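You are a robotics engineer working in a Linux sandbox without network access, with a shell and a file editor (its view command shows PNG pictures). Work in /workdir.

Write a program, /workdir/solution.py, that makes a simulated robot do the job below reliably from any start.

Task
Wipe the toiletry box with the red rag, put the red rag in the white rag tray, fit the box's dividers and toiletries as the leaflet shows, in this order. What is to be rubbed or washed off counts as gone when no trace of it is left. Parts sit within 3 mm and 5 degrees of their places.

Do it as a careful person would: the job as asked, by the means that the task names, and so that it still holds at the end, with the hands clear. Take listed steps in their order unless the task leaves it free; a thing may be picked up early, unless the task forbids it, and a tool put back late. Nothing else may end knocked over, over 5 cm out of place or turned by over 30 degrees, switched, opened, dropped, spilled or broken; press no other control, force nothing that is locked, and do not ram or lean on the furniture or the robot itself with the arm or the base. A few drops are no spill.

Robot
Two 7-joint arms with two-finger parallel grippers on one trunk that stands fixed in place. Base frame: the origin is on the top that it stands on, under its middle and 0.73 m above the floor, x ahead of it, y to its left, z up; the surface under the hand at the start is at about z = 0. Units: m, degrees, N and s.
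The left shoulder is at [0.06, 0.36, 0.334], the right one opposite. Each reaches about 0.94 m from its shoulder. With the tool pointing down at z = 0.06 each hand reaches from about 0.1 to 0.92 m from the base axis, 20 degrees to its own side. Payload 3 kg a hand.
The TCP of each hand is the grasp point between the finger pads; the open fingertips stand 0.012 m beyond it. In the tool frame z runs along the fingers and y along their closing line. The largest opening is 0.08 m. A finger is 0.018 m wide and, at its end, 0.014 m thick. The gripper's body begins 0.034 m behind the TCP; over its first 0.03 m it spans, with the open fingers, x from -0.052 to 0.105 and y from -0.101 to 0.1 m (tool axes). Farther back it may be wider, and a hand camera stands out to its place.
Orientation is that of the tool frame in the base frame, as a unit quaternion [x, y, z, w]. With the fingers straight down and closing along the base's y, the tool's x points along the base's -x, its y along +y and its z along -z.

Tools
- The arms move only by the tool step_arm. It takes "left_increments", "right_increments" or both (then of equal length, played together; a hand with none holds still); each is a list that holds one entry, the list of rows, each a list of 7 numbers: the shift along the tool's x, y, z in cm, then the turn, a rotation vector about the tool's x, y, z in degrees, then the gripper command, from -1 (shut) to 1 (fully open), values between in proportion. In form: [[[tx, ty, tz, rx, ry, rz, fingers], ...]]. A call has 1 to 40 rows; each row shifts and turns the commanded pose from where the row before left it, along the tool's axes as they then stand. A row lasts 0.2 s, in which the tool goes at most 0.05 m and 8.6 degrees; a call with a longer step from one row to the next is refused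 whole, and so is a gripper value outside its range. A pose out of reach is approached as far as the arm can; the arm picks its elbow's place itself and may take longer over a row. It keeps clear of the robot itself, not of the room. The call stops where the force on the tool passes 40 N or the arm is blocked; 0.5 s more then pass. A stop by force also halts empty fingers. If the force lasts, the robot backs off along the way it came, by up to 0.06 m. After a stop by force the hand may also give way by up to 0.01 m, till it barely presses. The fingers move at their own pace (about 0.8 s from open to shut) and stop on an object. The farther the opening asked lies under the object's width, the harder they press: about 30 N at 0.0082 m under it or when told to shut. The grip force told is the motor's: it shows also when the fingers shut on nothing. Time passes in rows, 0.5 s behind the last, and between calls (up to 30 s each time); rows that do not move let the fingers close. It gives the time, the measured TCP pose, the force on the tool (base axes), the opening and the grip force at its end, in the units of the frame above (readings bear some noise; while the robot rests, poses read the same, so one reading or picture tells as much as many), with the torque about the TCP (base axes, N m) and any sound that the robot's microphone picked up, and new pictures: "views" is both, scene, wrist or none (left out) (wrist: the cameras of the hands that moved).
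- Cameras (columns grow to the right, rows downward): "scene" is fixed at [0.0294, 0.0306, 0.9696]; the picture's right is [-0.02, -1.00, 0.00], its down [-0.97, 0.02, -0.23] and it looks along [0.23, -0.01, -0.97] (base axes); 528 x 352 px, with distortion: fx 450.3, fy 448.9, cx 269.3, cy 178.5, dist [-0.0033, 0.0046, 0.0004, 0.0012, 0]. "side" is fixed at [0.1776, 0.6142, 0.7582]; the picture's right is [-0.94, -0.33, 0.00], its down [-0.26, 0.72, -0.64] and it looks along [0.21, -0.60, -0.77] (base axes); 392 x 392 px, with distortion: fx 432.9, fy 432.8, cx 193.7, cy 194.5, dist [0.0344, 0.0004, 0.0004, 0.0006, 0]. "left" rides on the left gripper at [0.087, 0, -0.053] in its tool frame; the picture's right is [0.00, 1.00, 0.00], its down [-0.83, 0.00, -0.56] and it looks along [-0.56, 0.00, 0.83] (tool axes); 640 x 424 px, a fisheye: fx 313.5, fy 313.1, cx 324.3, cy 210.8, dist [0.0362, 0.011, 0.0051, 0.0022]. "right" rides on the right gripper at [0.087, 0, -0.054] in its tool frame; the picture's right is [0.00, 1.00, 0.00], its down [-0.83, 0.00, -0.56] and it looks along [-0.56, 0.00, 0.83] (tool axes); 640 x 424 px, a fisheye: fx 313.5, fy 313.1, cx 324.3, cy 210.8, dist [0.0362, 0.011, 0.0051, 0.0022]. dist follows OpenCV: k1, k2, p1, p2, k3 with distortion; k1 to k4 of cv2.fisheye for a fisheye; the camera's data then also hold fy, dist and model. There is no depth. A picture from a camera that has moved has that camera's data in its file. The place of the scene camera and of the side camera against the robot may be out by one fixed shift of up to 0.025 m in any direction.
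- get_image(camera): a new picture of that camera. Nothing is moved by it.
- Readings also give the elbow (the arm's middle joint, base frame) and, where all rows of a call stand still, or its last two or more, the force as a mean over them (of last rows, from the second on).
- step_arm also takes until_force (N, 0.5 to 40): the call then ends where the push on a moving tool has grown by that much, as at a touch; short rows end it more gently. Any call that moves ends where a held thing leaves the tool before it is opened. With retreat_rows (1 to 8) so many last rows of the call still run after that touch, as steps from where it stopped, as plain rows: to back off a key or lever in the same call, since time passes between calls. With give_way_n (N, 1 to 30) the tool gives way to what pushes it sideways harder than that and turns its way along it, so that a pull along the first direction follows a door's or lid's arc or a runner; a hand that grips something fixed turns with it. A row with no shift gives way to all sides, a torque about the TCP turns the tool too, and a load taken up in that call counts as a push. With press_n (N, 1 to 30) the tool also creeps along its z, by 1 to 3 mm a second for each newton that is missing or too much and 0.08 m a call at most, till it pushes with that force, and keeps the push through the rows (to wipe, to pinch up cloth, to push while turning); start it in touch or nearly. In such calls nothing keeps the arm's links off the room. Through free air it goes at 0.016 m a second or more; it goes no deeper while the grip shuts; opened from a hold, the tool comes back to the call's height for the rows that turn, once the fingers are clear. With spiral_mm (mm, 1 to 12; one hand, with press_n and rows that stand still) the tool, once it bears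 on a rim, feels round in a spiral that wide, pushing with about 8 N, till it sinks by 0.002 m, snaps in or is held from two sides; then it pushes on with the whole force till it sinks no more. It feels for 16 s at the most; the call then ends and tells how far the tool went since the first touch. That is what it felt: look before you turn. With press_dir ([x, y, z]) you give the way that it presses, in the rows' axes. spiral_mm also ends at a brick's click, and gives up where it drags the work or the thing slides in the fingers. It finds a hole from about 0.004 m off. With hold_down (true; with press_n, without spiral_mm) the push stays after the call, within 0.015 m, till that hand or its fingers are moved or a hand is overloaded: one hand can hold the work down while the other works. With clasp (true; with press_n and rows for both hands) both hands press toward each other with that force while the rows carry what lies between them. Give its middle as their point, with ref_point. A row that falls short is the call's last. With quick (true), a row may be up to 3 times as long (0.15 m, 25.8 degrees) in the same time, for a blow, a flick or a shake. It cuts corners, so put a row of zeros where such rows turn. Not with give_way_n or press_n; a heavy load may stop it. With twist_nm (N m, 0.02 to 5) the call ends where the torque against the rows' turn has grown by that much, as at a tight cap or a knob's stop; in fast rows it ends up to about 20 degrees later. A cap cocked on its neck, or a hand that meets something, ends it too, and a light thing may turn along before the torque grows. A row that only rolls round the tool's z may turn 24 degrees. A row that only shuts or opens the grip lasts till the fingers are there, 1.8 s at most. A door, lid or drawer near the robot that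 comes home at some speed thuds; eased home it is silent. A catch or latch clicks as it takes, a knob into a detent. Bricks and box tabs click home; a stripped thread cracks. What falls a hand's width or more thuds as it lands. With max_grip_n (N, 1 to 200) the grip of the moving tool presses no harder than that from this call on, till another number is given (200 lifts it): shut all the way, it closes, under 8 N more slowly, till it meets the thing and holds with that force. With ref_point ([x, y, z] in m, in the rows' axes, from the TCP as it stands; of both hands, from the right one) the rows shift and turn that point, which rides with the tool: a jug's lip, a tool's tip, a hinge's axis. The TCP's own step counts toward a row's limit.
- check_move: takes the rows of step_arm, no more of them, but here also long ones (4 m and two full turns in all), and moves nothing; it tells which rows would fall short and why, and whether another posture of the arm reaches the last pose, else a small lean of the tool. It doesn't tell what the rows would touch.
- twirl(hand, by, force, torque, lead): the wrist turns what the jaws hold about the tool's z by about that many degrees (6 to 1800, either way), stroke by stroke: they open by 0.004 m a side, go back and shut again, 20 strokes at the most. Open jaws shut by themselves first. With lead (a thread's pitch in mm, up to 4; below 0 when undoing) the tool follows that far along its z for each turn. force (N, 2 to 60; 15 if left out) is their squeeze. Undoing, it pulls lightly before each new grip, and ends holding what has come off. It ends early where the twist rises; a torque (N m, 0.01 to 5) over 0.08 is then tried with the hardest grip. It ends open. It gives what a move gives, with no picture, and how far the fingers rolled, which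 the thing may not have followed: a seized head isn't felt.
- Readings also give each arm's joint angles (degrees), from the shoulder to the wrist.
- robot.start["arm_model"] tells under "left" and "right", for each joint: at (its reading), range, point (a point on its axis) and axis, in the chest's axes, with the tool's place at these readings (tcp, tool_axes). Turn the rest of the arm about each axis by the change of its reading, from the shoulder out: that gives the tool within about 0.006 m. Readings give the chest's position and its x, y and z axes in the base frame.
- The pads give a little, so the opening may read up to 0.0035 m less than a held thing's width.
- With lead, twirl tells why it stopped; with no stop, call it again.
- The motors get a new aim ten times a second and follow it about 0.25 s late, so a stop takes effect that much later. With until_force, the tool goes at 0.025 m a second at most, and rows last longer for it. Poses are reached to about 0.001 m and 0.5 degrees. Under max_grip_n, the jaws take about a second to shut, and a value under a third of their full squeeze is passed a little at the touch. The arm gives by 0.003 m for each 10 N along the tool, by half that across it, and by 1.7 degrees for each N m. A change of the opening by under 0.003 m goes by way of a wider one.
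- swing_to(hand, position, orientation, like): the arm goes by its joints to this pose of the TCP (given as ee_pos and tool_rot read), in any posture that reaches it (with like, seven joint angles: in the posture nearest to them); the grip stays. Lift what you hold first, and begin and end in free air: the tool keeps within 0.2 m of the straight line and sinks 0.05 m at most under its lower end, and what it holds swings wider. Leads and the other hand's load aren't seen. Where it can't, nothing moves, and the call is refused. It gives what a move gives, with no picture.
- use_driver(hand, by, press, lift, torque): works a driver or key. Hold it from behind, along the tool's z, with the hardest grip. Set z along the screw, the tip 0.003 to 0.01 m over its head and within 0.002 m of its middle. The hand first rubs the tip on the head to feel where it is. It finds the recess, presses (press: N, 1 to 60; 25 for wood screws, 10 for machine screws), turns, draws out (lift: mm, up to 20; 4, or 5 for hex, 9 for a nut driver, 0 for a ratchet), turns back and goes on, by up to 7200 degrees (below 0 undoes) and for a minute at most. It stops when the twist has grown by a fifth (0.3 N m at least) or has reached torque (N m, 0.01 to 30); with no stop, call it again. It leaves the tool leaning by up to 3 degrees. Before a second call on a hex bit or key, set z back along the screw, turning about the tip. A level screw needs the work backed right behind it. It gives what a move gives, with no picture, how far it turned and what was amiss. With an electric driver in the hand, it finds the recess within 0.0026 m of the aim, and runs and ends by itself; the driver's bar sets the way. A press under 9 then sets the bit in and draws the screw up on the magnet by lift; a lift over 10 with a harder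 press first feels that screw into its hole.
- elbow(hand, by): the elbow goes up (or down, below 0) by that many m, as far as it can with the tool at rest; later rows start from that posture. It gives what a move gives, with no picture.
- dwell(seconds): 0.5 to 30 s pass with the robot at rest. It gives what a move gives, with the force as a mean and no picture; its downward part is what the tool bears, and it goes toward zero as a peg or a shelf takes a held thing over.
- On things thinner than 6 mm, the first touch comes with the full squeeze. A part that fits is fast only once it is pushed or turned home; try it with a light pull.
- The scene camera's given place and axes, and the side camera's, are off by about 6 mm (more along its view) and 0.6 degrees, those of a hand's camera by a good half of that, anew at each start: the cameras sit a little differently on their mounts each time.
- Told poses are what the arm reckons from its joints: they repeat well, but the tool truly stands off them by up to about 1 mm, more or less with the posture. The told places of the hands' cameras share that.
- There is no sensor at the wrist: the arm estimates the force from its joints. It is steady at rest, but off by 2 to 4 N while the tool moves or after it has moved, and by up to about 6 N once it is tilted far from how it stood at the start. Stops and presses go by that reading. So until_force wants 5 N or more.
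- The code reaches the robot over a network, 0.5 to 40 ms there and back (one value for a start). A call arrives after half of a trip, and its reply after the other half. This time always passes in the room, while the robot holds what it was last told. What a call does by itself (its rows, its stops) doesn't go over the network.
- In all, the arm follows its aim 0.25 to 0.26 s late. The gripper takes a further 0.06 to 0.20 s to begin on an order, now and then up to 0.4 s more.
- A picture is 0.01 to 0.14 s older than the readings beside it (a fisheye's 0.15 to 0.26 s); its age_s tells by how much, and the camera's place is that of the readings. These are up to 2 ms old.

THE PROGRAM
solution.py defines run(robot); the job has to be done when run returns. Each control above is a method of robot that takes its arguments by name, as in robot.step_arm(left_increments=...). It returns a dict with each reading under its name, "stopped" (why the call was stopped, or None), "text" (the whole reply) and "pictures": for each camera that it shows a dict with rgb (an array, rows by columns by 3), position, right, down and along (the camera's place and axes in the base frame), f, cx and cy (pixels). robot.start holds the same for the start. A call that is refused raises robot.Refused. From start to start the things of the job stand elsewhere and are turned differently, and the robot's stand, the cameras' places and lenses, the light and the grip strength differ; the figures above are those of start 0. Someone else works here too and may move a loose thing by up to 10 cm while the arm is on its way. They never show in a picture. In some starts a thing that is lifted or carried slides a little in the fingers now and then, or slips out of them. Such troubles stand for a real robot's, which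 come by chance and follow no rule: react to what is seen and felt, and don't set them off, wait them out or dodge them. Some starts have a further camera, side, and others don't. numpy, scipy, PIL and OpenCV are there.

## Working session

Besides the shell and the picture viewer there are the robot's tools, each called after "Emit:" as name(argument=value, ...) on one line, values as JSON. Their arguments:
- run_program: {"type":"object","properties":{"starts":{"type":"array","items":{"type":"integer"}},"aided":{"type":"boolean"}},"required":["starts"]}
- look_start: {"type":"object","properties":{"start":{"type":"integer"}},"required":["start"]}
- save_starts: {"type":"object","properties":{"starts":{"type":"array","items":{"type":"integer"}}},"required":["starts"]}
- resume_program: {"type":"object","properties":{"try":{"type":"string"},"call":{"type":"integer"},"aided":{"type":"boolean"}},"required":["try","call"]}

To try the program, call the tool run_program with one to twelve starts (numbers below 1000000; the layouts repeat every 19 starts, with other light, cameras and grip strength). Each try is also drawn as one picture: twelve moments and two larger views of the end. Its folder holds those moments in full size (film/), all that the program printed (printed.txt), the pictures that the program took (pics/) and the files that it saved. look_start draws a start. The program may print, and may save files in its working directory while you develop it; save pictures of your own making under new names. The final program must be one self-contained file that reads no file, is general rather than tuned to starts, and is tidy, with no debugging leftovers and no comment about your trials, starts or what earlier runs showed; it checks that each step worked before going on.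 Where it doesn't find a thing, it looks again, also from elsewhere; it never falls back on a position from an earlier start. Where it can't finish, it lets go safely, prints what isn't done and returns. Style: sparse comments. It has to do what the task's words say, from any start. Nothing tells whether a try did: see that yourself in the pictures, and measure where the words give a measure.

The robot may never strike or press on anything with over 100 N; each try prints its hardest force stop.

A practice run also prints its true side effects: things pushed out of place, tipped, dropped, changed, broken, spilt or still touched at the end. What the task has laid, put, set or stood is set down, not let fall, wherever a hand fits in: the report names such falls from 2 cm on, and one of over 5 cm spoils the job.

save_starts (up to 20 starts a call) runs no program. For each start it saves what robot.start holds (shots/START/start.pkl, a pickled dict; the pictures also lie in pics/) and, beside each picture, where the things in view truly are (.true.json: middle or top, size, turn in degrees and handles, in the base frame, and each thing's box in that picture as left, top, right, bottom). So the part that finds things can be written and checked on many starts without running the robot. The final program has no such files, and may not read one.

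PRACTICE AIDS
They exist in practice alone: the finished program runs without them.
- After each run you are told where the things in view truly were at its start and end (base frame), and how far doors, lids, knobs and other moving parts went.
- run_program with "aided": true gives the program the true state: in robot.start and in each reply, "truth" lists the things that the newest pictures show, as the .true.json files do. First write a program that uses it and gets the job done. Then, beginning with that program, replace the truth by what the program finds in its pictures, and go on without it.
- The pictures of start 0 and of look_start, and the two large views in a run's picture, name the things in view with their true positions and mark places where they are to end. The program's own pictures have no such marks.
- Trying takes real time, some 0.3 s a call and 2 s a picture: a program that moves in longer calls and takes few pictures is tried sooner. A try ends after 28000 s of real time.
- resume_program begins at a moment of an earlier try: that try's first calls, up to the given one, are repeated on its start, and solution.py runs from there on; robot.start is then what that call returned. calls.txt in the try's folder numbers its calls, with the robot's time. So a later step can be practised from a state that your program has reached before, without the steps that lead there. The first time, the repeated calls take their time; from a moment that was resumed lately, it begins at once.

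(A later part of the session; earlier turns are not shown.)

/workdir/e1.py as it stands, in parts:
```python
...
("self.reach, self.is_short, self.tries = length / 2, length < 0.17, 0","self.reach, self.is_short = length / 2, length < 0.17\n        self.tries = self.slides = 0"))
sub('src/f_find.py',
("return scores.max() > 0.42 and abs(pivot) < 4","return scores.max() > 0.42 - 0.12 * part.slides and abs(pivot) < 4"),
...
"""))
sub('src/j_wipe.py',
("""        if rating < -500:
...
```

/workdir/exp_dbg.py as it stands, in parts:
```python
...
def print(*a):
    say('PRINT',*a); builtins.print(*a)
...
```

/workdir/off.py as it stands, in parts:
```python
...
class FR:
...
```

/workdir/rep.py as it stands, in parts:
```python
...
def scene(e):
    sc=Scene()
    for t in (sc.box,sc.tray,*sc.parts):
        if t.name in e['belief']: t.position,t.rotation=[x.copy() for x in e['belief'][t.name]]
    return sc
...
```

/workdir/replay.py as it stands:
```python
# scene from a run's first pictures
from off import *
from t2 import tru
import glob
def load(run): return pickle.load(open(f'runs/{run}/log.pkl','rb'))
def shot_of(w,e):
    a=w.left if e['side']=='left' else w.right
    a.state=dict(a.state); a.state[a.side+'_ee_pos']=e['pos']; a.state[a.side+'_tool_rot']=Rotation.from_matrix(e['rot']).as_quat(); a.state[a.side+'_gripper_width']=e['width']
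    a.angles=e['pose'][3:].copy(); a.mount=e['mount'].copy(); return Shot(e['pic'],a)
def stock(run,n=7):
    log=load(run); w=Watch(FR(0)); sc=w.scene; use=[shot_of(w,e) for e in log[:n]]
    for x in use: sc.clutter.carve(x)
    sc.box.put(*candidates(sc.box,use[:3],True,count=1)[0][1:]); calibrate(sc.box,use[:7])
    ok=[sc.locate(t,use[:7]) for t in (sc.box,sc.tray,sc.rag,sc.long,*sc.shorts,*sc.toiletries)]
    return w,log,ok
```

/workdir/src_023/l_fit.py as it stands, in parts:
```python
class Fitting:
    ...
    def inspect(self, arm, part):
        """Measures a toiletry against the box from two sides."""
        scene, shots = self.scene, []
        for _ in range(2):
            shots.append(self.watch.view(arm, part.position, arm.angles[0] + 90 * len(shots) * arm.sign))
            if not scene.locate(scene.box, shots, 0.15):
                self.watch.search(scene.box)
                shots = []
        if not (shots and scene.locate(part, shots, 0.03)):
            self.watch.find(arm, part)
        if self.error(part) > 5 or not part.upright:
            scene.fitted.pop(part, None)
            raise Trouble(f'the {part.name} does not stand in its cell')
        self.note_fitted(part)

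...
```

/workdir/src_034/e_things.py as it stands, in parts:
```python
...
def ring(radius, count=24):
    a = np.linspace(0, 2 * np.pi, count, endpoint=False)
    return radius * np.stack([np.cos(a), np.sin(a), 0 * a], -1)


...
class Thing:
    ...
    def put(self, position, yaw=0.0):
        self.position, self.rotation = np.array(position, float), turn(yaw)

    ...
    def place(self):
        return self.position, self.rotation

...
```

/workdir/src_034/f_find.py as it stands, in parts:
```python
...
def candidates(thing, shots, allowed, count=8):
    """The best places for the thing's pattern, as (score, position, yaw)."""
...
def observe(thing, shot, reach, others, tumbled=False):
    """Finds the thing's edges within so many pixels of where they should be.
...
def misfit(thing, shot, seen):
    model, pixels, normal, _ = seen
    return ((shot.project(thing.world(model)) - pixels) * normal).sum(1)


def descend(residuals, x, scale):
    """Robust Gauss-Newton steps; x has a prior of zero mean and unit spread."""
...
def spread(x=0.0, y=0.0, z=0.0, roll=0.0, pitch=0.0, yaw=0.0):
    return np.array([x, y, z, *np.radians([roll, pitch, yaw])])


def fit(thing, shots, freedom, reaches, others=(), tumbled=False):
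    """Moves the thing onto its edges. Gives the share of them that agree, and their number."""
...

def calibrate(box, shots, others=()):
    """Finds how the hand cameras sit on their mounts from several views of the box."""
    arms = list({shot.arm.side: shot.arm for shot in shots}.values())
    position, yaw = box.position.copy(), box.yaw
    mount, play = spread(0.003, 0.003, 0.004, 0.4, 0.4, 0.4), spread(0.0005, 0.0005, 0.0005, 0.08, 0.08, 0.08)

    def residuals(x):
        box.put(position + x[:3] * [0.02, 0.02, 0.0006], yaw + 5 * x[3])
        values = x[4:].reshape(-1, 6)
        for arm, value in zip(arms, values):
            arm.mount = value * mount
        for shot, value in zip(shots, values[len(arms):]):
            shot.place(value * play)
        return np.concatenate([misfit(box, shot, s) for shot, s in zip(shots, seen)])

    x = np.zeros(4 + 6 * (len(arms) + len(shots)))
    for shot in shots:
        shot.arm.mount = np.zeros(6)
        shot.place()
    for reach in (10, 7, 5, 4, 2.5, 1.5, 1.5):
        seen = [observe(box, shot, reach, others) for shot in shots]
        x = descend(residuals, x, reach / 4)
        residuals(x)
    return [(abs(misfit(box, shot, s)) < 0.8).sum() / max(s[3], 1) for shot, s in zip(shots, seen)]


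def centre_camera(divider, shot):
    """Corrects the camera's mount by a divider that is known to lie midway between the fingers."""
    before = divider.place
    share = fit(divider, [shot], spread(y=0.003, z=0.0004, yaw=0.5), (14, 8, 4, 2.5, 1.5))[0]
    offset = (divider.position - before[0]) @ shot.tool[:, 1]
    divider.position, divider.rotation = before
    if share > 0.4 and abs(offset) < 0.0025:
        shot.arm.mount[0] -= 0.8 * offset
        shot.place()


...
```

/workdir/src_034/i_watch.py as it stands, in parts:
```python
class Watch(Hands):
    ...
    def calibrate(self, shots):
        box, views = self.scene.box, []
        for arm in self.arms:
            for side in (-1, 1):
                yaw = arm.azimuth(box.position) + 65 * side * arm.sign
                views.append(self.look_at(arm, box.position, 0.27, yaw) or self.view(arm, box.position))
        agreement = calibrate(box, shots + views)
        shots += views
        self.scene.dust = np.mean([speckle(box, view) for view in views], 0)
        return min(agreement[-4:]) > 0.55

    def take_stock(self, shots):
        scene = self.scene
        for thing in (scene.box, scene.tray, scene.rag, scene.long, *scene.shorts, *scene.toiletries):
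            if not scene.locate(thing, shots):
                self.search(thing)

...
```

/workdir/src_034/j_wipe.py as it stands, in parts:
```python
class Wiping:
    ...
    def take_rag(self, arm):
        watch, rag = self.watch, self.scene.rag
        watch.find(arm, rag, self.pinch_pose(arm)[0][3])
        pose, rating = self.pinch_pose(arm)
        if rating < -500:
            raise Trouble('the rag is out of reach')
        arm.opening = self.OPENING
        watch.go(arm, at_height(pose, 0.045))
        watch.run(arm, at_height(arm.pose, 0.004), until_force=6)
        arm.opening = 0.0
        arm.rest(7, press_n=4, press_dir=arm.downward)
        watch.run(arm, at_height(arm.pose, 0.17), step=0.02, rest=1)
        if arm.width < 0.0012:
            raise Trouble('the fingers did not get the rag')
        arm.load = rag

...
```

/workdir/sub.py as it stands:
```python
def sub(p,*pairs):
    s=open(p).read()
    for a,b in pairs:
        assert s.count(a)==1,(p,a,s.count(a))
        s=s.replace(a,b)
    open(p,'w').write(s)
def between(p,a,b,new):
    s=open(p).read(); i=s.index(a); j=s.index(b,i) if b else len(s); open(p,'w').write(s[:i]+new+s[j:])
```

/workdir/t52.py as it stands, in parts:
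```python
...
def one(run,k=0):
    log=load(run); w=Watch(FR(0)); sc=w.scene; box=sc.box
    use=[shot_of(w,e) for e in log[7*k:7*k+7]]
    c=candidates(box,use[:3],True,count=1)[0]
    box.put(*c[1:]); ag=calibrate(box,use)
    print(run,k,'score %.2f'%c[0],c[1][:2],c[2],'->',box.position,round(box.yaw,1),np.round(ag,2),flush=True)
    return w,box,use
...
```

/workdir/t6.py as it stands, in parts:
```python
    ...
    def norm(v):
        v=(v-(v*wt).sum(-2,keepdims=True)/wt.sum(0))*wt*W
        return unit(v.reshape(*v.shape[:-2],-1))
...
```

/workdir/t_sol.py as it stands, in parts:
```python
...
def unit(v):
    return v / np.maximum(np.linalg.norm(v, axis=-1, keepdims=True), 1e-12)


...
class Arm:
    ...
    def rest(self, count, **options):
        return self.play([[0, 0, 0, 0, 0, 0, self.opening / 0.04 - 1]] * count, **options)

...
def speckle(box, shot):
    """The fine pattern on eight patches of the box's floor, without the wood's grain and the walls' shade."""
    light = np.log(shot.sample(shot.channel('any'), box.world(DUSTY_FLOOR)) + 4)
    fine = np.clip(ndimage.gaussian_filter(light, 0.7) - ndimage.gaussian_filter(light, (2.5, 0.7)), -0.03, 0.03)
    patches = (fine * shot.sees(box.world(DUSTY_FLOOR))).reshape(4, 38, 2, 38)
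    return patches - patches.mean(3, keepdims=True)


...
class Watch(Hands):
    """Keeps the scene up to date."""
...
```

```bash
cd /workdir; PYTHONPATH=. python3 - <<'E'
from sub import *
between('src/f_find.py','def calibrate(box, shots, others=()):','def centre_camera(','''def matches(box, shot):
    """The box's edges in a picture whose camera may be some millimetres off its told place."""
    box, position, yaw, found = copy(box), box.position, box.yaw, []
    for shift in (0 * X, *ring(0.008, 6), *ring(0.015, 8)):
        box.put(position + shift, yaw)
        share = fit(box, [shot], spread(0.01, 0.01, 0.005, 0.4, 0.4, 3), (8, 5, 4, 2.5, 1.5))[0]
        found.append((share, observe(box, shot, 1.5, ())))
        if share > 0.8:
            break
    return max(found, key=lambda one: one[0])[1]


def calibrate(box, shots):
    """Finds how the hand cameras sit on their mounts from several views of the box."""
    arms = list({shot.arm.side: shot.arm for shot in shots}.values())
    position, yaw = box.position.copy(), box.yaw
    mount, play = spread(0.003, 0.003, 0.004, 0.4, 0.4, 0.4), spread(0.0005, 0.0005, 0.0005, 0.08, 0.08, 0.08)

    def residuals(x):
        box.put(position + x[:3] * [0.02, 0.02, 0.0006], yaw + 5 * x[3])
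        values = x[4:].reshape(-1, 6)
        for arm, value in zip(arms, values):
            arm.mount = value * mount
        for shot, value in zip(shots, values[len(arms):]):
            shot.place(value * play)
        return np.concatenate([misfit(box, shot, s) for shot, s in zip(shots, seen)])

    x = np.zeros(4 + 6 * (len(arms) + len(shots)))
    for shot in shots:
        shot.arm.mount = np.zeros(6)
        shot.place()
    seen = [matches(box, shot) for shot in shots]
    for reach in (20, 4, 2.5, 1.5, 1.5):
        x = descend(residuals, x, reach / 4)
        residuals(x)
        seen = [observe(box, shot, min(reach, 4), ()) for shot in shots]
    return [(abs(misfit(box, shot, s)) < 0.8).sum() / max(s[3], 1) for shot, s in zip(shots, seen)]


''')
E
grep -n "calibrate(" src/*.py; grep -n "def put" -A4 src/e_things.py
cat > t53.py <<'E'
from t52 import *
import time
for r in sys.argv[1:]:
    t=time.process_time(); w,box,use=one(r); log=load(r)
    print('    L',(w.left.mount*[1e3,1e3,1e3,57,57,57]).round(1),'R',(w.right.mount*[1e3,1e3,1e3,57,57,57]).round(1),'told',*[((np.array(log[i]['pic']['position'])-log[i]['pos'])@log[i]['rot']*1e3).round(1) for i in (2,0)],'%.1fs'%(time.process_time()-t))
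E
python3 t53.py $(cd runs; ls -d 034_start*) > v/a.txt & sleep 2; python3 t53.py $(cd runs; ls -d 032_start*) > v/b.txt; wait; cat v/a.txt v/b.txt | sed -e 's/  */ /g' | cut -c1-150
```

```text
src/f_find.py:208:def calibrate(box, shots):
src/i_watch.py:14:                if self.calibrate(shots):
src/i_watch.py:27:    def calibrate(self, shots):
src/i_watch.py:33:        agreement = calibrate(box, shots + views)
86:    def put(self, position, yaw=0.0):
87-        self.position, self.rotation = np.array(position, float), turn(yaw)
88-
89-    @property
90-    def place(self):
034_start101 0 score 0.83 [0.224 0.109] 174 -> [ 0.224 0.108 -0. ] 173.6 [0.98 0.95 0.91 0.92 0.91 0.89 0.91]
 L [ 2. -1.3 -0.3 0.1 -0.1 -0.2] R [ 1.9 0. -2.1 -0.3 -0.3 -0.2] told [ 86.2 -1. -52.4] [ 86. -0.7 -53. ] 2.8s
034_start66 0 score 0.78 [0.275 0.121] 270 -> [0.279 0.119 0. ] -89.9 [0.95 0.87 0.93 0.91 0.94 0.92 0.88]
 L [-1.7 -1.8 -0.5 -0.1 0.2 0.1] R [ 0.2 3.7 5.8 0. -0.1 0.3] told [ 84.9 -0.2 -53.1] [ 85.7 0.5 -53.6] 2.5s
034_start67 0 score 0.68 [0.251 0.16 ] 12 -> [0.255 0.16 0. ] 12.0 [0.95 0.94 0.98 0.92 0.87 0.84 0.89]
 L [ 1.1 0.7 0.3 -0.1 0.4 0.2] R [-0.4 0.6 4.9 -0.1 -0. 0.3] told [ 86.8 -0.2 -51.3] [ 86.5 -0.8 -52.9] 2.4s
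034_start68 0 score 0.86 [0.32 0.034] 279 -> [0.319 0.033 0. ] -81.6 [0.93 0.91 0.91 0.89 0.88 0.92 0.92]
 L [-0. 1.9 1.4 0.2 0.2 0.5] R [-0.3 -2.4 3.9 -0. 0. 0.1] told [ 85. -0.8 -52.8] [ 85.5 0.5 -53.7] 2.2s
034_start69 0 score 0.84 [0.269 0.001] 345 -> [0.268 0.003 0. ] -14.0 [0.98 0.92 0.95 0.93 0.89 0.92 0.88]
 L [ 0.4 -1.7 -2.6 -0.1 0.3 0.1] R [ 4.3 0.7 5.9 0.2 -0.1 0.2] told [ 86.4 -1.2 -51.8] [ 85.8 -0.6 -53.2] 2.5s
034_start70 0 score 0.49 [0.209 0.043] 222 -> [0.214 0.042 0. ] -137.8 [0.97 0.96 0.96 0.9 0.88 0.94 0.86]
 L [-1.6 2.7 2.1 -0.1 0.1 0.2] R [ 0.4 3.3 12.1 0.1 -0.3 -0.1] told [ 86.2 1.2 -51.9] [ 87. -0. -52.3] 2.7s
034_start71 0 score 0.87 [ 0.197 -0.047] 276 -> [ 0.198 -0.045 -0. ] -83.0 [0.98 0.97 0.99 0.84 0.88 0.94 0.91]
 L [-0. 2.3 -0.8 -0.3 0.3 0.3] R [-0.4 -0.5 -0.6 -0. -0.3 0.3] told [ 85.5 1.6 -52.6] [ 86.9 0.7 -52.9] 2.5s
034_start72 0 score 0.74 [0.269 0.028] 267 -> [ 0.27 0.03 -0. ] -91.7 [0.91 0.87 0.94 0.93 0.95 0.91 0.9 ]
 L [-1.7 -0.7 6.9 0.1 0.2 -0.3] R [-0.3 -1.3 -7.8 0.1 -0.2 -0.1] told [ 86. -0.9 -51.6] [ 85.1 -0.9 -51.8] 2.5s
034_start73 0 score 0.84 [0.254 0.043] 264 -> [ 0.257 0.046 -0. ] -96.1 [0.98 0.85 0.94 0.95 0.94 0.95 0.9 ]
 L [-4.9 -0.9 3. -0.2 -0.1 -0. ] R [ 2.8 2.1 -4.7 -0.4 0.3 -0. ] told [ 86.4 -0.5 -52.1] [ 86. -0.6 -53.1] 2.4s
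034_start74 0 score 0.86 [0.233 0.118] 273 -> [ 0.234 0.12 -0. ] -87.5 [0.98 0.81 0.98 0.94 0.93 0.89 0.92]
 L [ 0.9 1.8 -0.3 0.1 0.2 0.4] R [ 2.2 0.7 1.6 -0.1 0.1 0.2] told [ 86.5 -1.1 -52.3] [ 85.9 -0.5 -53.5] 2.3s
034_start75 0 score 0.82 [0.329 0.13 ] 351 -> [0.328 0.132 0. ] -7.7 [0.9 0.92 0.88 0.89 0.84 0.83 0.87]
 L [-4. -0.6 2.9 0.1 -0. 0.2] R [ 1.2 -2. -2.4 -0.1 0. 0.1] told [ 85. 0.1 -53.5] [ 86. 0.5 -53.5] 3.3s
034_start82 0 score 0.87 [0.224 0.106] 174 -> [ 0.224 0.107 -0. ] 173.6 [0.99 0.92 0.95 0.9 0.89 0.9 0.9 ]
 L [-1.9 -1.9 1.8 -0. 0.3 -0.1] R [ 2.1 -1.5 -0.6 -0.2 -0. -0.2] told [ 86.7 -0.9 -52.1] [ 86.2 -0.9 -53. ] 2.5s
032_start54 0 score 0.78 [0.257 0.043] 264 -> [0.258 0.046 0. ] -96.0 [0.99 0.86 0.94 0.93 0.94 0.95 0.9 ]
 L [2.2 1. 2.4 0.3 0.1 0.2] R [ 1.4 0.9 3. -0.2 -0.1 0.2] told [ 85.4 1.1 -52.7] [ 86.8 0.7 -52.8] 2.5s
032_start55 0 score 0.87 [0.233 0.124] 273 -> [ 0.234 0.12 -0. ] -87.5 [0.97 0.83 0.98 0.94 0.94 0.82 0.85]
 L [-0.1 0.3 -0.9 0.1 -0. 0.2] R [-3.3 1.3 4.2 0.1 -0. 0.1] told [ 84.9 -1. -52.6] [ 85.3 0.5 -53.8] 2.6s
032_start56 0 score 0.88 [0.323 0.133] 351 -> [0.328 0.133 0. ] -7.6 [0.92 0.91 0.95 0.94 0.87 0.9 0.9 ]
 L [ 1.1 0.2 1.5 -0.3 -0.2 0. ] R [ 0.2 0.6 2.4 -0.4 0.1 0.2] told [ 85.7 -1. -52.7] [ 85.7 -0.1 -53.4] 2.3s
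032_start57 0 score 0.83 [0.23 0.001] 9 -> [ 0.232 0.004 -0. ] 7.7 [0.96 0.91 0.99 0.93 0.91 0.89 0.92]
 L [-0.1 0.5 -2.6 0. 0.3 -0.1] R [-0.3 1. 1. -0.2 0.5 0.3] told [ 85.5 -0.4 -53. ] [ 86. 0.4 -53.8] 2.5s
032_start58 0 score 0.87 [0.2 0.097] 12 -> [ 0.203 0.1 -0. ] 11.1 [0.96 0.9 0.99 0.93 0.9 0.88 0.9 ]
 L [ 0.5 -1. 4.6 -0.2 0. 0.1] R [ 1.3 3.8 -4.5 0.1 -0.1 0.2] told [ 86.6 -0.5 -52.2] [ 86.4 -0.5 -53. ] 2.3s
032_start59 0 score 0.78 [0.248 0.028] 192 -> [0.248 0.027 0. ] -166.6 [0.97 0.9 0.98 0.91 0.91 0.93 0.89]
 L [-2. 2.5 -1. 0. -0.1 0.1] R [ 1.6 -0.8 3.6 0.1 0.1 -0.4] told [ 84.9 -0.2 -53.2] [ 86.2 0.9 -53.1] 2.5s
032_start60 0 score 0.80 [0.266 0.055] 270 -> [0.268 0.056 0. ] -91.7 [0.97 0.91 0.98 0.93 0.93 0.94 0.9 ]
 L [ 0.1 0.7 -2. 0.2 0.5 -0. ] R [-2.3 -0.5 5.9 -0. 0.3 0.3] told [ 86.5 -0.5 -52.2] [ 86.1 -0.7 -53.5] 2.4s
032_start61 0 score 0.87 [0.206 0.145] 339 -> [ 0.206 0.141 -0. ] -21.1 [0.96 0.92 0.97 0.95 0.89 0.86 0.89]
 L [-1.5 1.2 -0.2 -0. 0.1 0.1] R [-2.2 -0.3 -1.7 -0. -0.1 0. ] told [ 84.9 -1.4 -52.4] [ 85.4 0.3 -53.6] 2.5s
032_start62 0 score 0.84 [0.365 0.13 ] 21 -> [ 0.366 0.134 -0. ] 21.3 [0.94 0.93 0.96 0.91 0.93 0.85 0.94]
 L [-2.4 -0.1 1.8 -0.1 0.1 -0. ] R [ 3.5 -0.5 -6. 0.1 -0.2 0.1] told [ 85.4 0.7 -53.2] [ 86.6 0.6 -53. ] 2.5s
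032_start63 0 score 0.82 [0.221 0.109] 174 -> [ 0.224 0.108 -0. ] 173.6 [0.98 0.93 0.9 0.82 0.79 0.9 0.88]
 L [-6.2 0.3 2.1 -0.3 0.5 -0.5] R [-3.5 -1.4 -6.1 -0.4 0.1 0.2] told [ 85.2 0.9 -52.8] [ 86.6 0.9 -53. ] 3.4s
032_start64 0 score 0.83 [0.239 0.001] 180 -> [ 0.239 0.001 -0. ] -178.9 [0.98 0.91 0.98 0.91 0.9 0.93 0.9 ]
 L [ 0.9 2.7 -1.7 0.2 0.3 0. ] R [-1.3 0.4 -2. -0.1 -0. 0.1] told [ 85. -1. -52.3] [ 85.7 -0.2 -53.5] 2.6s
032_start65 0 score 0.80 [ 0.308 -0.005] 180 -> [ 0.307 -0.008 0. ] 179.7 [0.96 0.86 0.97 0.91 0.94 0.95 0.91]
 L [-0.5 -4.6 1. -0.1 -0.3 -0.2] R [ 1.8 0.2 1.6 -0.1 -0.2 -0.5] told [ 85.5 1.6 -52.4] [ 86.7 0.5 -52.5] 2.3s
```

```bash
cd /workdir; sed -n 1,27p src/d_shot.py; sed -n 79,131p src/d_shot.py; grep -n "least_score" src/*.py; grep -n -i "40 N\|limit" runs/034_start75/calls.txt | cut -c1-400 | head -3; python3 showlog.py runs/034_start75 1 7 8
```

```text
def ramp(value, low, high):
    return np.clip((value - low) / (high - low), 0, 1)


# Mixes of red, green and blue in which a thing stands out bright; 'any' is for edges of either sense.
CHANNELS = {'grey': [0.45, 0.4, 0.15], 'any': [0.4, 0.35, 0.25], 'white': [0.2, 0, 0.8], 'orange': [1, 0, -1],
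            'green': [-1, 2, -1], 'pink': [0.8, -2, 1.2]}

# From 0 to 1, given log(red / green), log(blue / green) and the brightness against the table's.
LIKENESS = {
    'table': lambda r, b, v: (abs(r + b + 0.19) < 0.09) & (abs(r - b + 0.02) < 0.13) & (v > 0.25),
    'plywood': lambda r, b, v: ramp(v, 0.75, 1.4) * ramp(r - b, 0.12, 0.22) * ramp(r - b, 0.6, 0.45),
    'shaded plywood': lambda r, b, v: ramp(v, 0.5, 0.9) * ramp(r - b, 0.12, 0.22) * ramp(r - b, 0.6, 0.45),
    'veneer': lambda r, b, v: ramp(v, 0.8, 1.3) * ramp(r - b, 0.15, 0.28) * ramp(r - b, 0.72, 0.62),
    'shaded veneer': lambda r, b, v: ramp(v, 0.45, 0.85) * ramp(r - b, 0.15, 0.28) * ramp(r - b, 0.72, 0.62),
    'white': lambda r, b, v: ramp(v, 0.7, 1.2) * ramp(np.hypot(r, b), 0.12, 0.07),
    'orange': lambda r, b, v: ramp(r - b, 0.38, 0.6) * ramp(b, -0.1, -0.2) * ramp(v, 0.3, 0.5),
    'green': lambda r, b, v: ramp(r + b, -0.3, -0.5) * ramp(r, -0.1, -0.2),
    'pink': lambda r, b, v: ramp(b, 0.03, 0.08) * ramp(r, 0.03, 0.08) * ramp(r - b, 0.3, 0.2),
    'red': lambda r, b, v: ramp(r, 0.07, 0.12) * ramp(abs(b + 0.035) - 0.1 * r, 0.065, 0.035) * ramp(v, 0.25, 0.4),
}


class Shot:
    """A hand camera's picture, white-balanced on the table."""

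    def sees(self, points):
        return self.sample(self.open, points) > 0.99

    def outline(self, points, grow=0):
        mask = np.zeros(self.size[::-1], np.uint8)
        hull = cv2.convexHull(np.int32(np.clip(self.project(points), -3000, 3000)))
        cv2.fillConvexPoly(mask, hull, 1)
        if grow:
            cv2.polylines(mask, [hull], True, 1, 2 * grow)
        return mask > 0

    def without(self, things):
        """The same picture with these things blanked out."""
        shot = copy(self)
        for thing in things:
            for block in thing.blocks:
                shot.open = shot.open & ~self.outline(thing.world(list(product(*zip(*block)))), 3)
        return shot

    def unblocked(self, width):
        free = np.zeros(self.size[::-1], bool)
        free[3:-3, 3:-3] = True
        fingers = finger_points(width)
        for side in (fingers[fingers[:, 1] > 0], fingers[fingers[:, 1] < 0]):
            for part in (side[side[:, 2] > -0.015], side[side[:, 2] < -0.007]):
                free &= ~self.outline(self.tcp + part @ self.tool.T, 7)
        columns, rows = np.meshgrid(np.arange(self.size[0]), np.arange(self.size[1]))
        u, v = (columns - self.centre[0]) / self.focal[0], (rows - self.centre[1]) / self.focal[1]
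        return free & (v < 0.6 - 0.17 * u * u) & (np.hypot(u, v) < 1.14)

    def balance(self, rgb):
        smooth = cv2.GaussianBlur(rgb, (0, 0), 1.2) + 4
        pixels = np.stack(np.meshgrid(np.arange(0, self.size[0], 4), np.arange(0, self.size[1], 4)), -1).reshape(-1, 2)
        ground = self.on_level(pixels, 0)
        colours = smooth[pixels[:, 1], pixels[:, 0]]
        tint = np.log(colours[:, ::2] / colours[:, 1:2])
        table = (self.open[pixels[:, 1], pixels[:, 0]] & (abs(ground[:, 0] - 0.25) < 0.3) & (abs(ground[:, 1]) < 0.6)
                 & (tint.sum(1) < -0.11) & (tint.min(1) > -0.3) & (tint.max(1) < 0.05) & (colours[:, 1] > 35))
        if table.sum() > 200:
            self.arm.table_colour = np.median(colours[table], 0)
        gain = np.float32([90, 100, 92] / self.arm.table_colour)
        self.rgb, smooth = rgb * gain, smooth * gain
        self.light = smooth[..., 1] / 100
        self.red, self.blue = np.log(smooth[..., 0] / smooth[..., 1]), np.log(smooth[..., 2] / smooth[..., 1])

    def channel(self, name):
        if name not in self.channels:
            self.channels[name] = cv2.GaussianBlur(self.rgb @ np.float32(CHANNELS[name]), (0, 0), 0.6)
        return self.channels[name]

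    def likeness(self, name):
        return np.float32(LIKENESS[name](self.red, self.blue, self.light))

src/e_things.py:78:    least_score = 0.5
src/e_things.py:194:    least_score = 0.35
src/e_things.py:236:    least_score = 0.3
src/e_things.py:440:    least_score = 0.45
src/f_find.py:37:    while len(found) < count and best.max() > thing.least_score:
```

View /workdir/v/m.png

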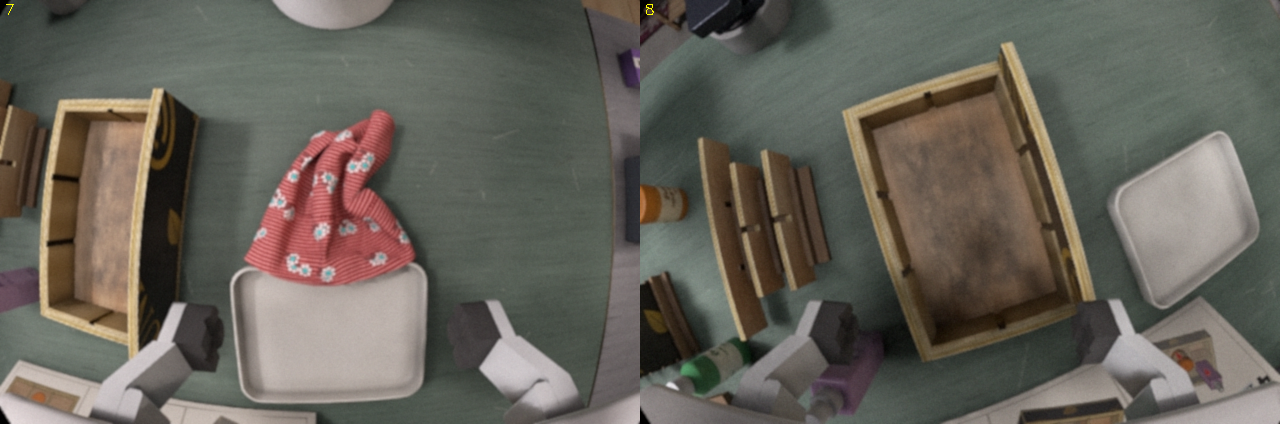

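```bash
cd /workdir; PYTHONPATH=. python3 - <<'E'
from sub import *
sub('src/j_wipe.py',('''        arm.rest(7, press_n=4, press_dir=arm.downward)
''','''        for _ in range(2):
            if not arm.rest(7, press_n=4, press_dir=arm.downward):
                break
'''))
sub('src/f_find.py',('spread(0.003, 0.003, 0.004, 0.4, 0.4, 0.4)','spread(0.003, 0.003, 0.005, 0.4, 0.4, 0.4)'))
E
cat > t54.py <<'E'
from replay import *
import sys
rng=np.random.default_rng(int(sys.argv[1]))
for r in sys.argv[2:]:
    log=load(r)[:7]; out=[]
    for k in range(3):
        w=Watch(FR(0)); sc=w.scene; box=sc.box
        off={s:rng.normal(size=6)*[.003,.003,.006,.006,.006,.006]*(k>0) for s in ('left','right')}
        use=[]
        for e in log:
            e=dict(e); e['mount']=np.zeros(6); s=shot_of(w,e); o=off[e['side']]
            s.told_origin=s.told_origin+s.told_frame@o[:3]; s.told_frame=s.told_frame@Rotation.from_rotvec(o[3:]).as_matrix(); s.place(); use.append(s)
        c=candidates(box,use[:3],True,count=1)
        if not c: out.append('NONE'); continue
        box.put(*c[0][1:]); ag=calibrate(box,use)
        if k==0: base=box.position.copy()
        out.append('%.2f/%.2f/%.1f'%(c[0][0],min(ag[-4:]),np.linalg.norm(box.position-base)*1e3))
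    print(r,*out,flush=True)
E
python3 t54.py 1 $(cd runs; ls -d 034_start*) > v/a.txt & sleep 2; python3 t54.py 2 $(cd runs; ls -d 032_start*) > v/b.txt; wait; cat v/a.txt v/b.txt
```

```text
034_start101 0.83/0.90/0.0 0.66/0.90/0.0 0.52/0.43/2.4
034_start66 0.78/0.88/0.0 0.57/0.88/0.1 0.39/0.31/3.1
034_start67 0.68/0.84/0.0 0.53/0.84/0.1 0.77/0.84/0.0
034_start68 0.86/0.89/0.0 0.70/0.88/0.3 0.50/0.41/7.8
034_start69 0.84/0.87/0.0 0.57/0.89/0.1 0.75/0.88/0.1
034_start70 0.49/0.86/0.0 0.74/0.86/0.2 NONE
034_start71 0.87/0.84/0.0 0.69/0.84/0.0 0.77/0.84/0.1
034_start72 0.74/0.89/0.0 0.83/0.89/0.2 0.64/0.89/0.2
034_start73 0.84/0.90/0.0 0.89/0.90/0.0 0.72/0.90/0.0
034_start74 0.86/0.88/0.0 0.74/0.89/0.2 0.77/0.89/0.1
034_start75 0.82/0.82/0.0 0.80/0.82/0.1 0.85/0.84/0.1
034_start82 0.87/0.89/0.0 0.53/0.89/0.1 0.77/0.89/0.0
032_start54 0.78/0.90/0.0 0.78/0.90/0.1 0.60/0.90/0.3
032_start55 0.87/0.83/0.0 0.69/0.84/0.3 0.68/0.82/0.1
032_start56 0.88/0.88/0.0 0.79/0.87/0.1 0.67/0.87/0.0
032_start57 0.83/0.90/0.0 0.77/0.90/0.1 0.48/0.90/0.0
032_start58 0.87/0.88/0.0 0.72/0.89/0.1 0.66/0.88/0.2
032_start59 0.78/0.89/0.0 0.82/0.89/0.1 0.79/0.89/0.2
032_start60 0.80/0.90/0.0 0.55/0.90/0.2 0.57/0.90/0.1
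032_start61 0.87/0.86/0.0 0.60/0.86/0.0 0.81/0.87/0.1
032_start62 0.84/0.85/0.0 0.58/0.85/0.0 0.71/0.85/0.2
032_start63 0.82/0.80/0.0 0.58/0.54/2.2 0.66/0.80/0.1
032_start64 0.83/0.90/0.0 0.84/0.90/0.0 0.57/0.59/1.9
032_start65 0.80/0.91/0.0 0.48/0.91/0.3 0.56/0.91/0.1
```

```bash
cd /workdir; PYTHONPATH=. python3 - <<'E'
from sub import *
between('src/f_find.py','def matches(box, shot):','def calibrate(','''def matches(box, shot):
    """The box's edges in a picture whose camera may be a centimetre or two off its told place."""
    box, position, yaw, found = copy(box), box.position, box.yaw, []
    for offset, rise in product((0 * X, *ring(0.008, 6), *ring(0.016, 8)), (0, 0.012, -0.012)):
        box.put(position + offset + unit(shot.origin - position) * rise, yaw)
        share = fit(box, [shot], spread(0.01, 0.01, 0.01, 0.4, 0.4, 3), (8, 5, 4, 2.5, 1.5))[0]
        found.append((share, observe(box, shot, 1.5, ())))
        if share > 0.78:
            break
    return max(found, key=lambda one: one[0])[1]


''')
sub('src/f_find.py',('''    seen = [matches(box, shot) for shot in shots]
    for reach in (20, 4, 2.5, 1.5, 1.5):
        x = descend(residuals, x, reach / 4)
        residuals(x)
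        seen = [observe(box, shot, min(reach, 4), ()) for shot in shots]
''','''    for reach in (20, 4, 10, 4, 2.5, 1.5, 1.5):
        seen = [matches(box, shot) if reach > 4 else observe(box, shot, reach, ()) for shot in shots]
        x = descend(residuals, x, reach / 4)
        residuals(x)
'''))
sub('src/i_watch.py',("if self.calibrate(shots):","if self.calibrate(shots) > 0.7 - 0.05 * attempt:"),("return min(agreement[-4:]) > 0.55","return min(agreement[-4:])"))
E
time (python3 t54.py 1 $(cd runs; ls -d 034_start*) > v/a.txt & sleep 2; python3 t54.py 2 $(cd runs; ls -d 032_start*) > v/b.txt; wait); cat v/a.txt v/b.txt
```

```text
034_start101 0.83/0.90/0.0 0.66/0.90/0.0 0.52/0.90/0.1
034_start66 0.78/0.88/0.0 0.57/0.88/0.1 0.39/0.54/1.0
034_start67 0.68/0.84/0.0 0.53/0.84/0.1 0.77/0.85/0.0
034_start68 0.86/0.88/0.0 0.70/0.88/0.3 0.50/0.49/5.6
034_start69 0.84/0.88/0.0 0.57/0.88/0.1 0.75/0.88/0.1
034_start70 0.49/0.86/0.0 0.74/0.86/0.2 NONE
034_start71 0.87/0.84/0.0 0.69/0.85/0.0 0.77/0.84/0.1
034_start72 0.74/0.90/0.0 0.83/0.90/0.2 0.64/0.89/0.2
034_start73 0.84/0.90/0.0 0.89/0.90/0.0 0.72/0.90/0.0
034_start74 0.86/0.89/0.0 0.74/0.89/0.2 0.77/0.89/0.1
034_start75 0.82/0.82/0.0 0.80/0.83/0.1 0.85/0.82/0.1
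034_start82 0.87/0.89/0.0 0.53/0.89/0.1 0.77/0.89/0.0
032_start54 0.78/0.90/0.0 0.78/0.90/0.1 0.60/0.90/0.3
032_start55 0.87/0.83/0.0 0.69/0.83/0.3 0.68/0.82/0.1
032_start56 0.88/0.87/0.0 0.79/0.87/0.1 0.67/0.87/0.0
032_start57 0.83/0.89/0.0 0.77/0.89/0.1 0.48/0.89/0.0
032_start58 0.87/0.89/0.0 0.72/0.88/0.1 0.66/0.87/0.2
032_start59 0.78/0.89/0.0 0.82/0.89/0.1 0.79/0.89/0.2
032_start60 0.80/0.90/0.0 0.55/0.90/0.2 0.57/0.90/0.1
032_start61 0.87/0.87/0.0 0.60/0.86/0.0 0.81/0.87/0.1
032_start62 0.84/0.85/0.0 0.58/0.85/0.1 0.71/0.85/0.2
032_start63 0.82/0.79/0.0 0.58/0.76/0.2 0.66/0.79/0.1
032_start64 0.83/0.90/0.0 0.84/0.90/0.0 0.57/0.90/0.3
032_start65 0.80/0.90/0.0 0.48/0.91/0.3 0.56/0.91/0.1
real	2m5.857s
user	3m49.449s
sys	0m1.988s
```

```bash
cd /workdir; sed -e "s/        c=candidates(box,use\[:3\],True,count=1)/        if r[-2:] not in ('66','68','70') or k==1: continue\n        c=candidates(box,use[:3],True,count=1); print(c,[(v*1e3).round() for v in off.values()])/" -e "s/        if k==0: base/        print(np.round(ag,2),box.position,box.yaw,(w.left.mount*1e3).round(),(w.right.mount*1e3).round())\n        if k==0: base/" t54.py > t55.py; python3 t55.py 1 $(cd runs; ls -d 034_start*) | cut -c1-220
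```

```text
034_start101
[(np.float32(0.7772869), array([0.275, 0.121, 0.   ]), 270)] [array([-0., -0.,  0.,  0., -0., -0.]), array([-0., -0., -0.,  0.,  0., -0.])]
[0.95 0.87 0.92 0.92 0.94 0.92 0.88] [0.279 0.119 0.   ] -89.92160084217568 [-2. -2. -0. -2.  4.  2.] [ 0.  4.  6.  0. -2.  6.]
[(np.float32(0.39099556), array([0.281, 0.118, 0.   ]), 90)] [array([ 0.,  1., -6., -7.,  1., -3.]), array([  1.,   2., -10.,   2.,   7.,  -2.])]
[0.65 0.52 0.62 0.61 0.62 0.61 0.54] [0.28  0.118 0.   ] 89.96040343082936 [-2. -3.  5.  1.  4.  7.] [ -1.   1.  15.   2. -11.   9.]
034_start66 0.78/0.88/0.0 0.39/0.54/1.0
034_start67
[(np.float32(0.8589161), array([0.32 , 0.034, 0.   ]), 279)] [array([ 0., -0., -0.,  0., -0.,  0.]), array([ 0.,  0., -0.,  0., -0.,  0.])]
[0.93 0.91 0.91 0.88 0.89 0.92 0.93] [0.319 0.033 0.   ] -81.5917607666232 [0. 2. 1. 3. 3. 9.] [-0. -2.  4. -1.  1.  2.]
[(np.float32(0.49542263), array([0.323, 0.031, 0.   ]), 99)] [array([-1.,  1., -1., -5., -2., -6.]), array([ 0., -3., -7.,  9., -0., -0.])]
[0.5  0.48 0.63 0.55 0.49 0.62 0.54] [0.324 0.033 0.   ] 99.01892102504485 [-0.  2.  3.  9.  5.  4.] [-1.  3. 10. -2. -3. -8.]
034_start68 0.86/0.88/0.0 0.50/0.49/5.6
034_start69
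[(np.float32(0.49094138), array([0.209, 0.043, 0.   ]), 222)] [array([ 0.,  0., -0.,  0.,  0., -0.]), array([-0.,  0., -0.,  0., -0.,  0.])]
[0.98 0.96 0.96 0.9  0.88 0.94 0.86] [0.214 0.042 0.   ] -137.83456676630212 [-2.  3.  2. -1.  2.  4.] [ 0.  3. 12.  2. -5. -2.]
[] [array([-2., -0., -8., 11., -6., -2.]), array([ 2., -2., -1., -3., -1., -7.])]
034_start70 0.49/0.86/0.0 NONE
034_start71
034_start72
034_start73
034_start74
034_start75
034_start82
```

```bash
cd /workdir; sed -n 190,196p src/e_things.py; PYTHONPATH=. python3 - <<'E'
from sub import *
sub('src/i_watch.py',("if self.calibrate(shots) > 0.7 - 0.05 * attempt:","if self.calibrate(shots):"),
('''        agreement = calibrate(box, shots + views)
        shots += views
        self.scene.dust = np.mean([speckle(box, view) for view in views], 0)
        return min(agreement[-4:])
''','''        shots += views
        for position, yaw in ((box.position, box.yaw), (box.position, box.yaw + 180)):
            box.put(position, yaw)
            agreement = calibrate(box, shots)[-4:]
            if min(agreement) > 0.6 and np.mean(agreement) > 0.72:
                self.scene.dust = np.mean([speckle(box, view) for view in views], 0)
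                return True
        return False
'''))
sub('src/e_things.py',("least_score = 0.35","least_score = 0.28"))
E
ls -d runs/02[0-9]_start* | wc -l; cat > t56.py <<'E'
from t52 import *
for r in sys.argv[1:]:
    try:
        log=load(r)
        if [e['tag'][:7] for e in log[:7]]!=['survey<']*3+['look_at']*4: continue
        one(r)
    except Exception as e: print(r,'x',e)
E
L=$(cd runs; ls -d 02[1-9]_start* 031_start* | awk -F_ '!s[$2]++'); python3 t56.py $(echo $L | tr ' ' '\n' | awk 'NR%2') > v/a.txt & sleep 2; python3 t56.py $(echo $L | tr ' ' '\n' | awk 'NR%2==0') > v/b.txt; wait; cat v/a.txt v/b.txt | sed -E 's/score ([0-9.]+).*\] -?[0-9.]+ \[/\1 [/' 
```

```text
    blocks = [([-L, -W, 0], [L, -INNER_W, RIM]), ([-L, INNER_W, 0], [L, W, RIM]), ([-L, SLOT_END, 0], [L, W, TALL]),
              ([-L, -W, 0], [-INNER_L, W, RIM]), ([INNER_L, -W, 0], [L, W, RIM])]
    yaws = range(0, 360, 3)
    symmetry = 360
    least_score = 0.35

    @property
81
021_start19 0 0.63 [0.95 0.91 0.99 0.92 0.92 0.85 0.89]
021_start22 0 0.88 [0.94 0.89 0.97 0.93 0.94 0.91 0.91]
021_start24 0 0.83 [0.93 0.94 0.97 0.93 0.93 0.89 0.92]
021_start27 0 0.63 [0.97 0.9  0.94 0.87 0.91 0.95 0.91]
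021_start30 0 0.84 [0.93 0.91 0.97 0.93 0.95 0.92 0.9 ]
021_start4 0 0.88 [0.95 0.92 0.97 0.95 0.93 0.79 0.79]
022_start1 0 0.79 [0.94 0.91 0.97 0.9  0.85 0.9  0.86]
022_start12 0 0.84 [0.98 0.93 0.95 0.94 0.91 0.93 0.9 ]
022_start14 0 0.72 [0.97 0.95 0.99 0.94 0.92 0.93 0.91]
022_start8 0 0.85 [0.98 0.87 0.95 0.84 0.9  0.96 0.9 ]
023_start36 0 0.85 [0.97 0.8  0.97 0.93 0.95 0.84 0.88]
023_start38 0 0.74 [0.95 0.91 0.99 0.91 0.91 0.86 0.9 ]
023_start41 0 0.71 [0.97 0.92 0.98 0.93 0.95 0.94 0.92]
023_start45 0 0.76 [0.96 0.88 0.99 0.92 0.89 0.85 0.81]
023_start50 0 0.87 [0.98 0.92 0.96 0.94 0.91 0.92 0.91]
023_start52 0 0.81 [0.99 0.96 0.99 0.85 0.89 0.92 0.9 ]
025_start16 0 0.92 [0.95 0.85 0.96 0.94 0.95 0.88 0.87]
025_start3 0 0.88 [0.97 0.91 0.99 0.93 0.95 0.92 0.93]
027_start0 x [Errno 2] No such file or directory: 'runs/027_start0/log.pkl'
021_start2 0 0.75 [0.93 0.9  0.99 0.9  0.91 0.83 0.79]
021_start23 0 0.82 [0.95 0.92 0.97 0.95 0.91 0.87 0.89]
021_start25 0 0.84 [0.97 0.95 0.92 0.9  0.9  0.91 0.89]
021_start29 0 0.88 [0.93 0.94 0.94 0.91 0.89 0.78 0.82]
021_start35 0 0.78 [0.98 0.88 0.87 0.94 0.93 0.94 0.93]
021_start5 0 0.88 [0.94 0.93 0.94 0.92 0.91 0.88 0.94]
022_start10 0 0.75 [0.95 0.94 0.97 0.94 0.91 0.86 0.89]
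022_start13 0 0.75 [0.97 0.95 0.97 0.91 0.9  0.91 0.83]
022_start15 0 0.84 [0.95 0.9  0.97 0.93 0.94 0.94 0.92]
022_start9 0 0.83 [0.92 0.85 0.97 0.92 0.94 0.86 0.87]
023_start37 0 0.87 [0.91 0.92 0.9  0.94 0.87 0.87 0.89]
023_start39 0 0.64 [0.96 0.91 0.99 0.91 0.9  0.91 0.86]
023_start44 0 0.60 [0.98 0.96 0.95 0.91 0.91 0.91 0.9 ]
023_start47 0 0.88 [0.9  0.85 0.97 0.93 0.95 0.81 0.82]
023_start51 0 0.69 [0.97 0.95 0.98 0.9  0.9  0.96 0.88]
023_start53 0 0.75 [0.98 0.91 0.97 0.93 0.94 0.96 0.9 ]
025_start17 0 0.87 [0.97 0.83 0.97 0.93 0.95 0.87 0.92]
025_start6 0 0.88 [0.99 0.93 0.92 0.91 0.9  0.92 0.91]
028_start18 0 0.81 [0.9  0.92 0.97 0.93 0.9  0.89 0.87]
```

```bash
cd /workdir; awk 'length>120' src/*.py; cat src/*.py exp_dbg.py > solution.py; python3 -c "import solution"; cat t12.py | head -50
```

```text
from replay import *
def setpose(a,pose):
    a.state=dict(a.state); a.state[a.side+'_ee_pos']=pose[:3].copy(); a.state[a.side+'_tool_rot']=Rotation.from_matrix(axes(pose)).as_quat(); a.angles=pose[3:].copy()
def setw(a,wd): a.state=dict(a.state); a.state[a.side+'_gripper_width']=wd
def goto(a,pose):
    if a.load:
        p,r=(a.load.position-a.position)@a.rotation,a.rotation.T@a.load.rotation
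    setpose(a,pose)
    if a.load: a.load.position,a.load.rotation=a.position+a.rotation@p,a.rotation@r
def emulate(w,part,verbose=True):
    m=Mover(w); R=Rescue(w,m); t=time.time()
    for a in w.arms: a.load=None; setpose(a,w.PARK[a.side])
    for _ in range(4):
        a=w.holder()
        if not a:
            t=time.time(); hold=R.plan(part,())
            if not hold: print('  NO PLAN %.1fs'%(time.time()-t)); return False
            a=hold.arm; print('  plan %.1fs'%(time.time()-t),a.side,'grip',hold.grip.pose.round(3),hold.grip.width,'hand',hold.pose.round(3),'regrips',regrips(part,hold.grip.pose))
            setpose(a,hold.pose); a.load=part; setw(a,hold.grip.width)
        held=own_pose(a); t=time.time()
        if not regrips(part,held):
            ps=m.room_on_table(a,np.eye(3)); print('  room %.1fs'%(time.time()-t),len(ps),ps[0].round(2) if len(ps) else ''); a.load=None
            return len(ps)>0
        if any(partners(part,held,a.width)):
            done=False
            for g in islice(partners(part,held,a.width),0,12,2):
                ms=R.meetings(a,g)
                if ms:
                    goto(a,a.unwound(ms[0])); b=w.other(a); setpose(b,b.unwound(moved(g.pose,OWN_FRAME,part.place))); setw(b,g.width)
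                    print('  meet %.1fs'%(time.time()-t),'giver',a.pose.round(2),'taker',b.pose.round(2),'grip',g.pose.round(3),g.width,'gap %.3f'%hand_gap(a.pose,a.width+.02,b.pose,g.width+.02))
                    a.load,b.load=None,part; done=True; break
            if not done: print('  NO MEETING %.1fs'%(time.time()-t)); return False
        else:
            up=held_side(held); ps=m.room_on_table(a,np.array([Z,np.cross(up,Z),up]),pose_at(Z*part.holds[0][1],heading(-up),-48))
            print('  lay %.1fs'%(time.time()-t),len(ps),ps[0].round(2) if len(ps) else '')
            if not len(ps): return False
            goto(a,ps[0]); a.load=None
    print('  LOOP')
if __name__=='__main__':
  for run,name,i in (('021_start19','long divider',28),('021_start24','lotion bottle',42)):
    w,log,ok=stock(run); sc=w.scene
    for e in log[7:]: sc.clutter.carve(shot_of(w,e))
    shots=[shot_of(w,e) for e in log[i:i+3]]
    for t in (sc.box,*sc.parts):
        if t.name in log[i]['belief']: t.position,t.rotation=log[i]['belief'][t.name]
    sc.rag.cells=sc.rag.cells-sc.rag.position+sc.tray.position
    part=[p for p in sc.parts if p.name==name][0]; part.foot=0; c=log[i]['pos']*[1,1,0]
    part.position=c
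    t=time.time(); print(sc.locate_fallen(part,shots,c),part.world(part.middle),np.degrees(np.arccos(part.rotation[2,2])),time.time()-t)
    pickle.dump(sc,open(f'v/{run}.pkl','wb'))
```

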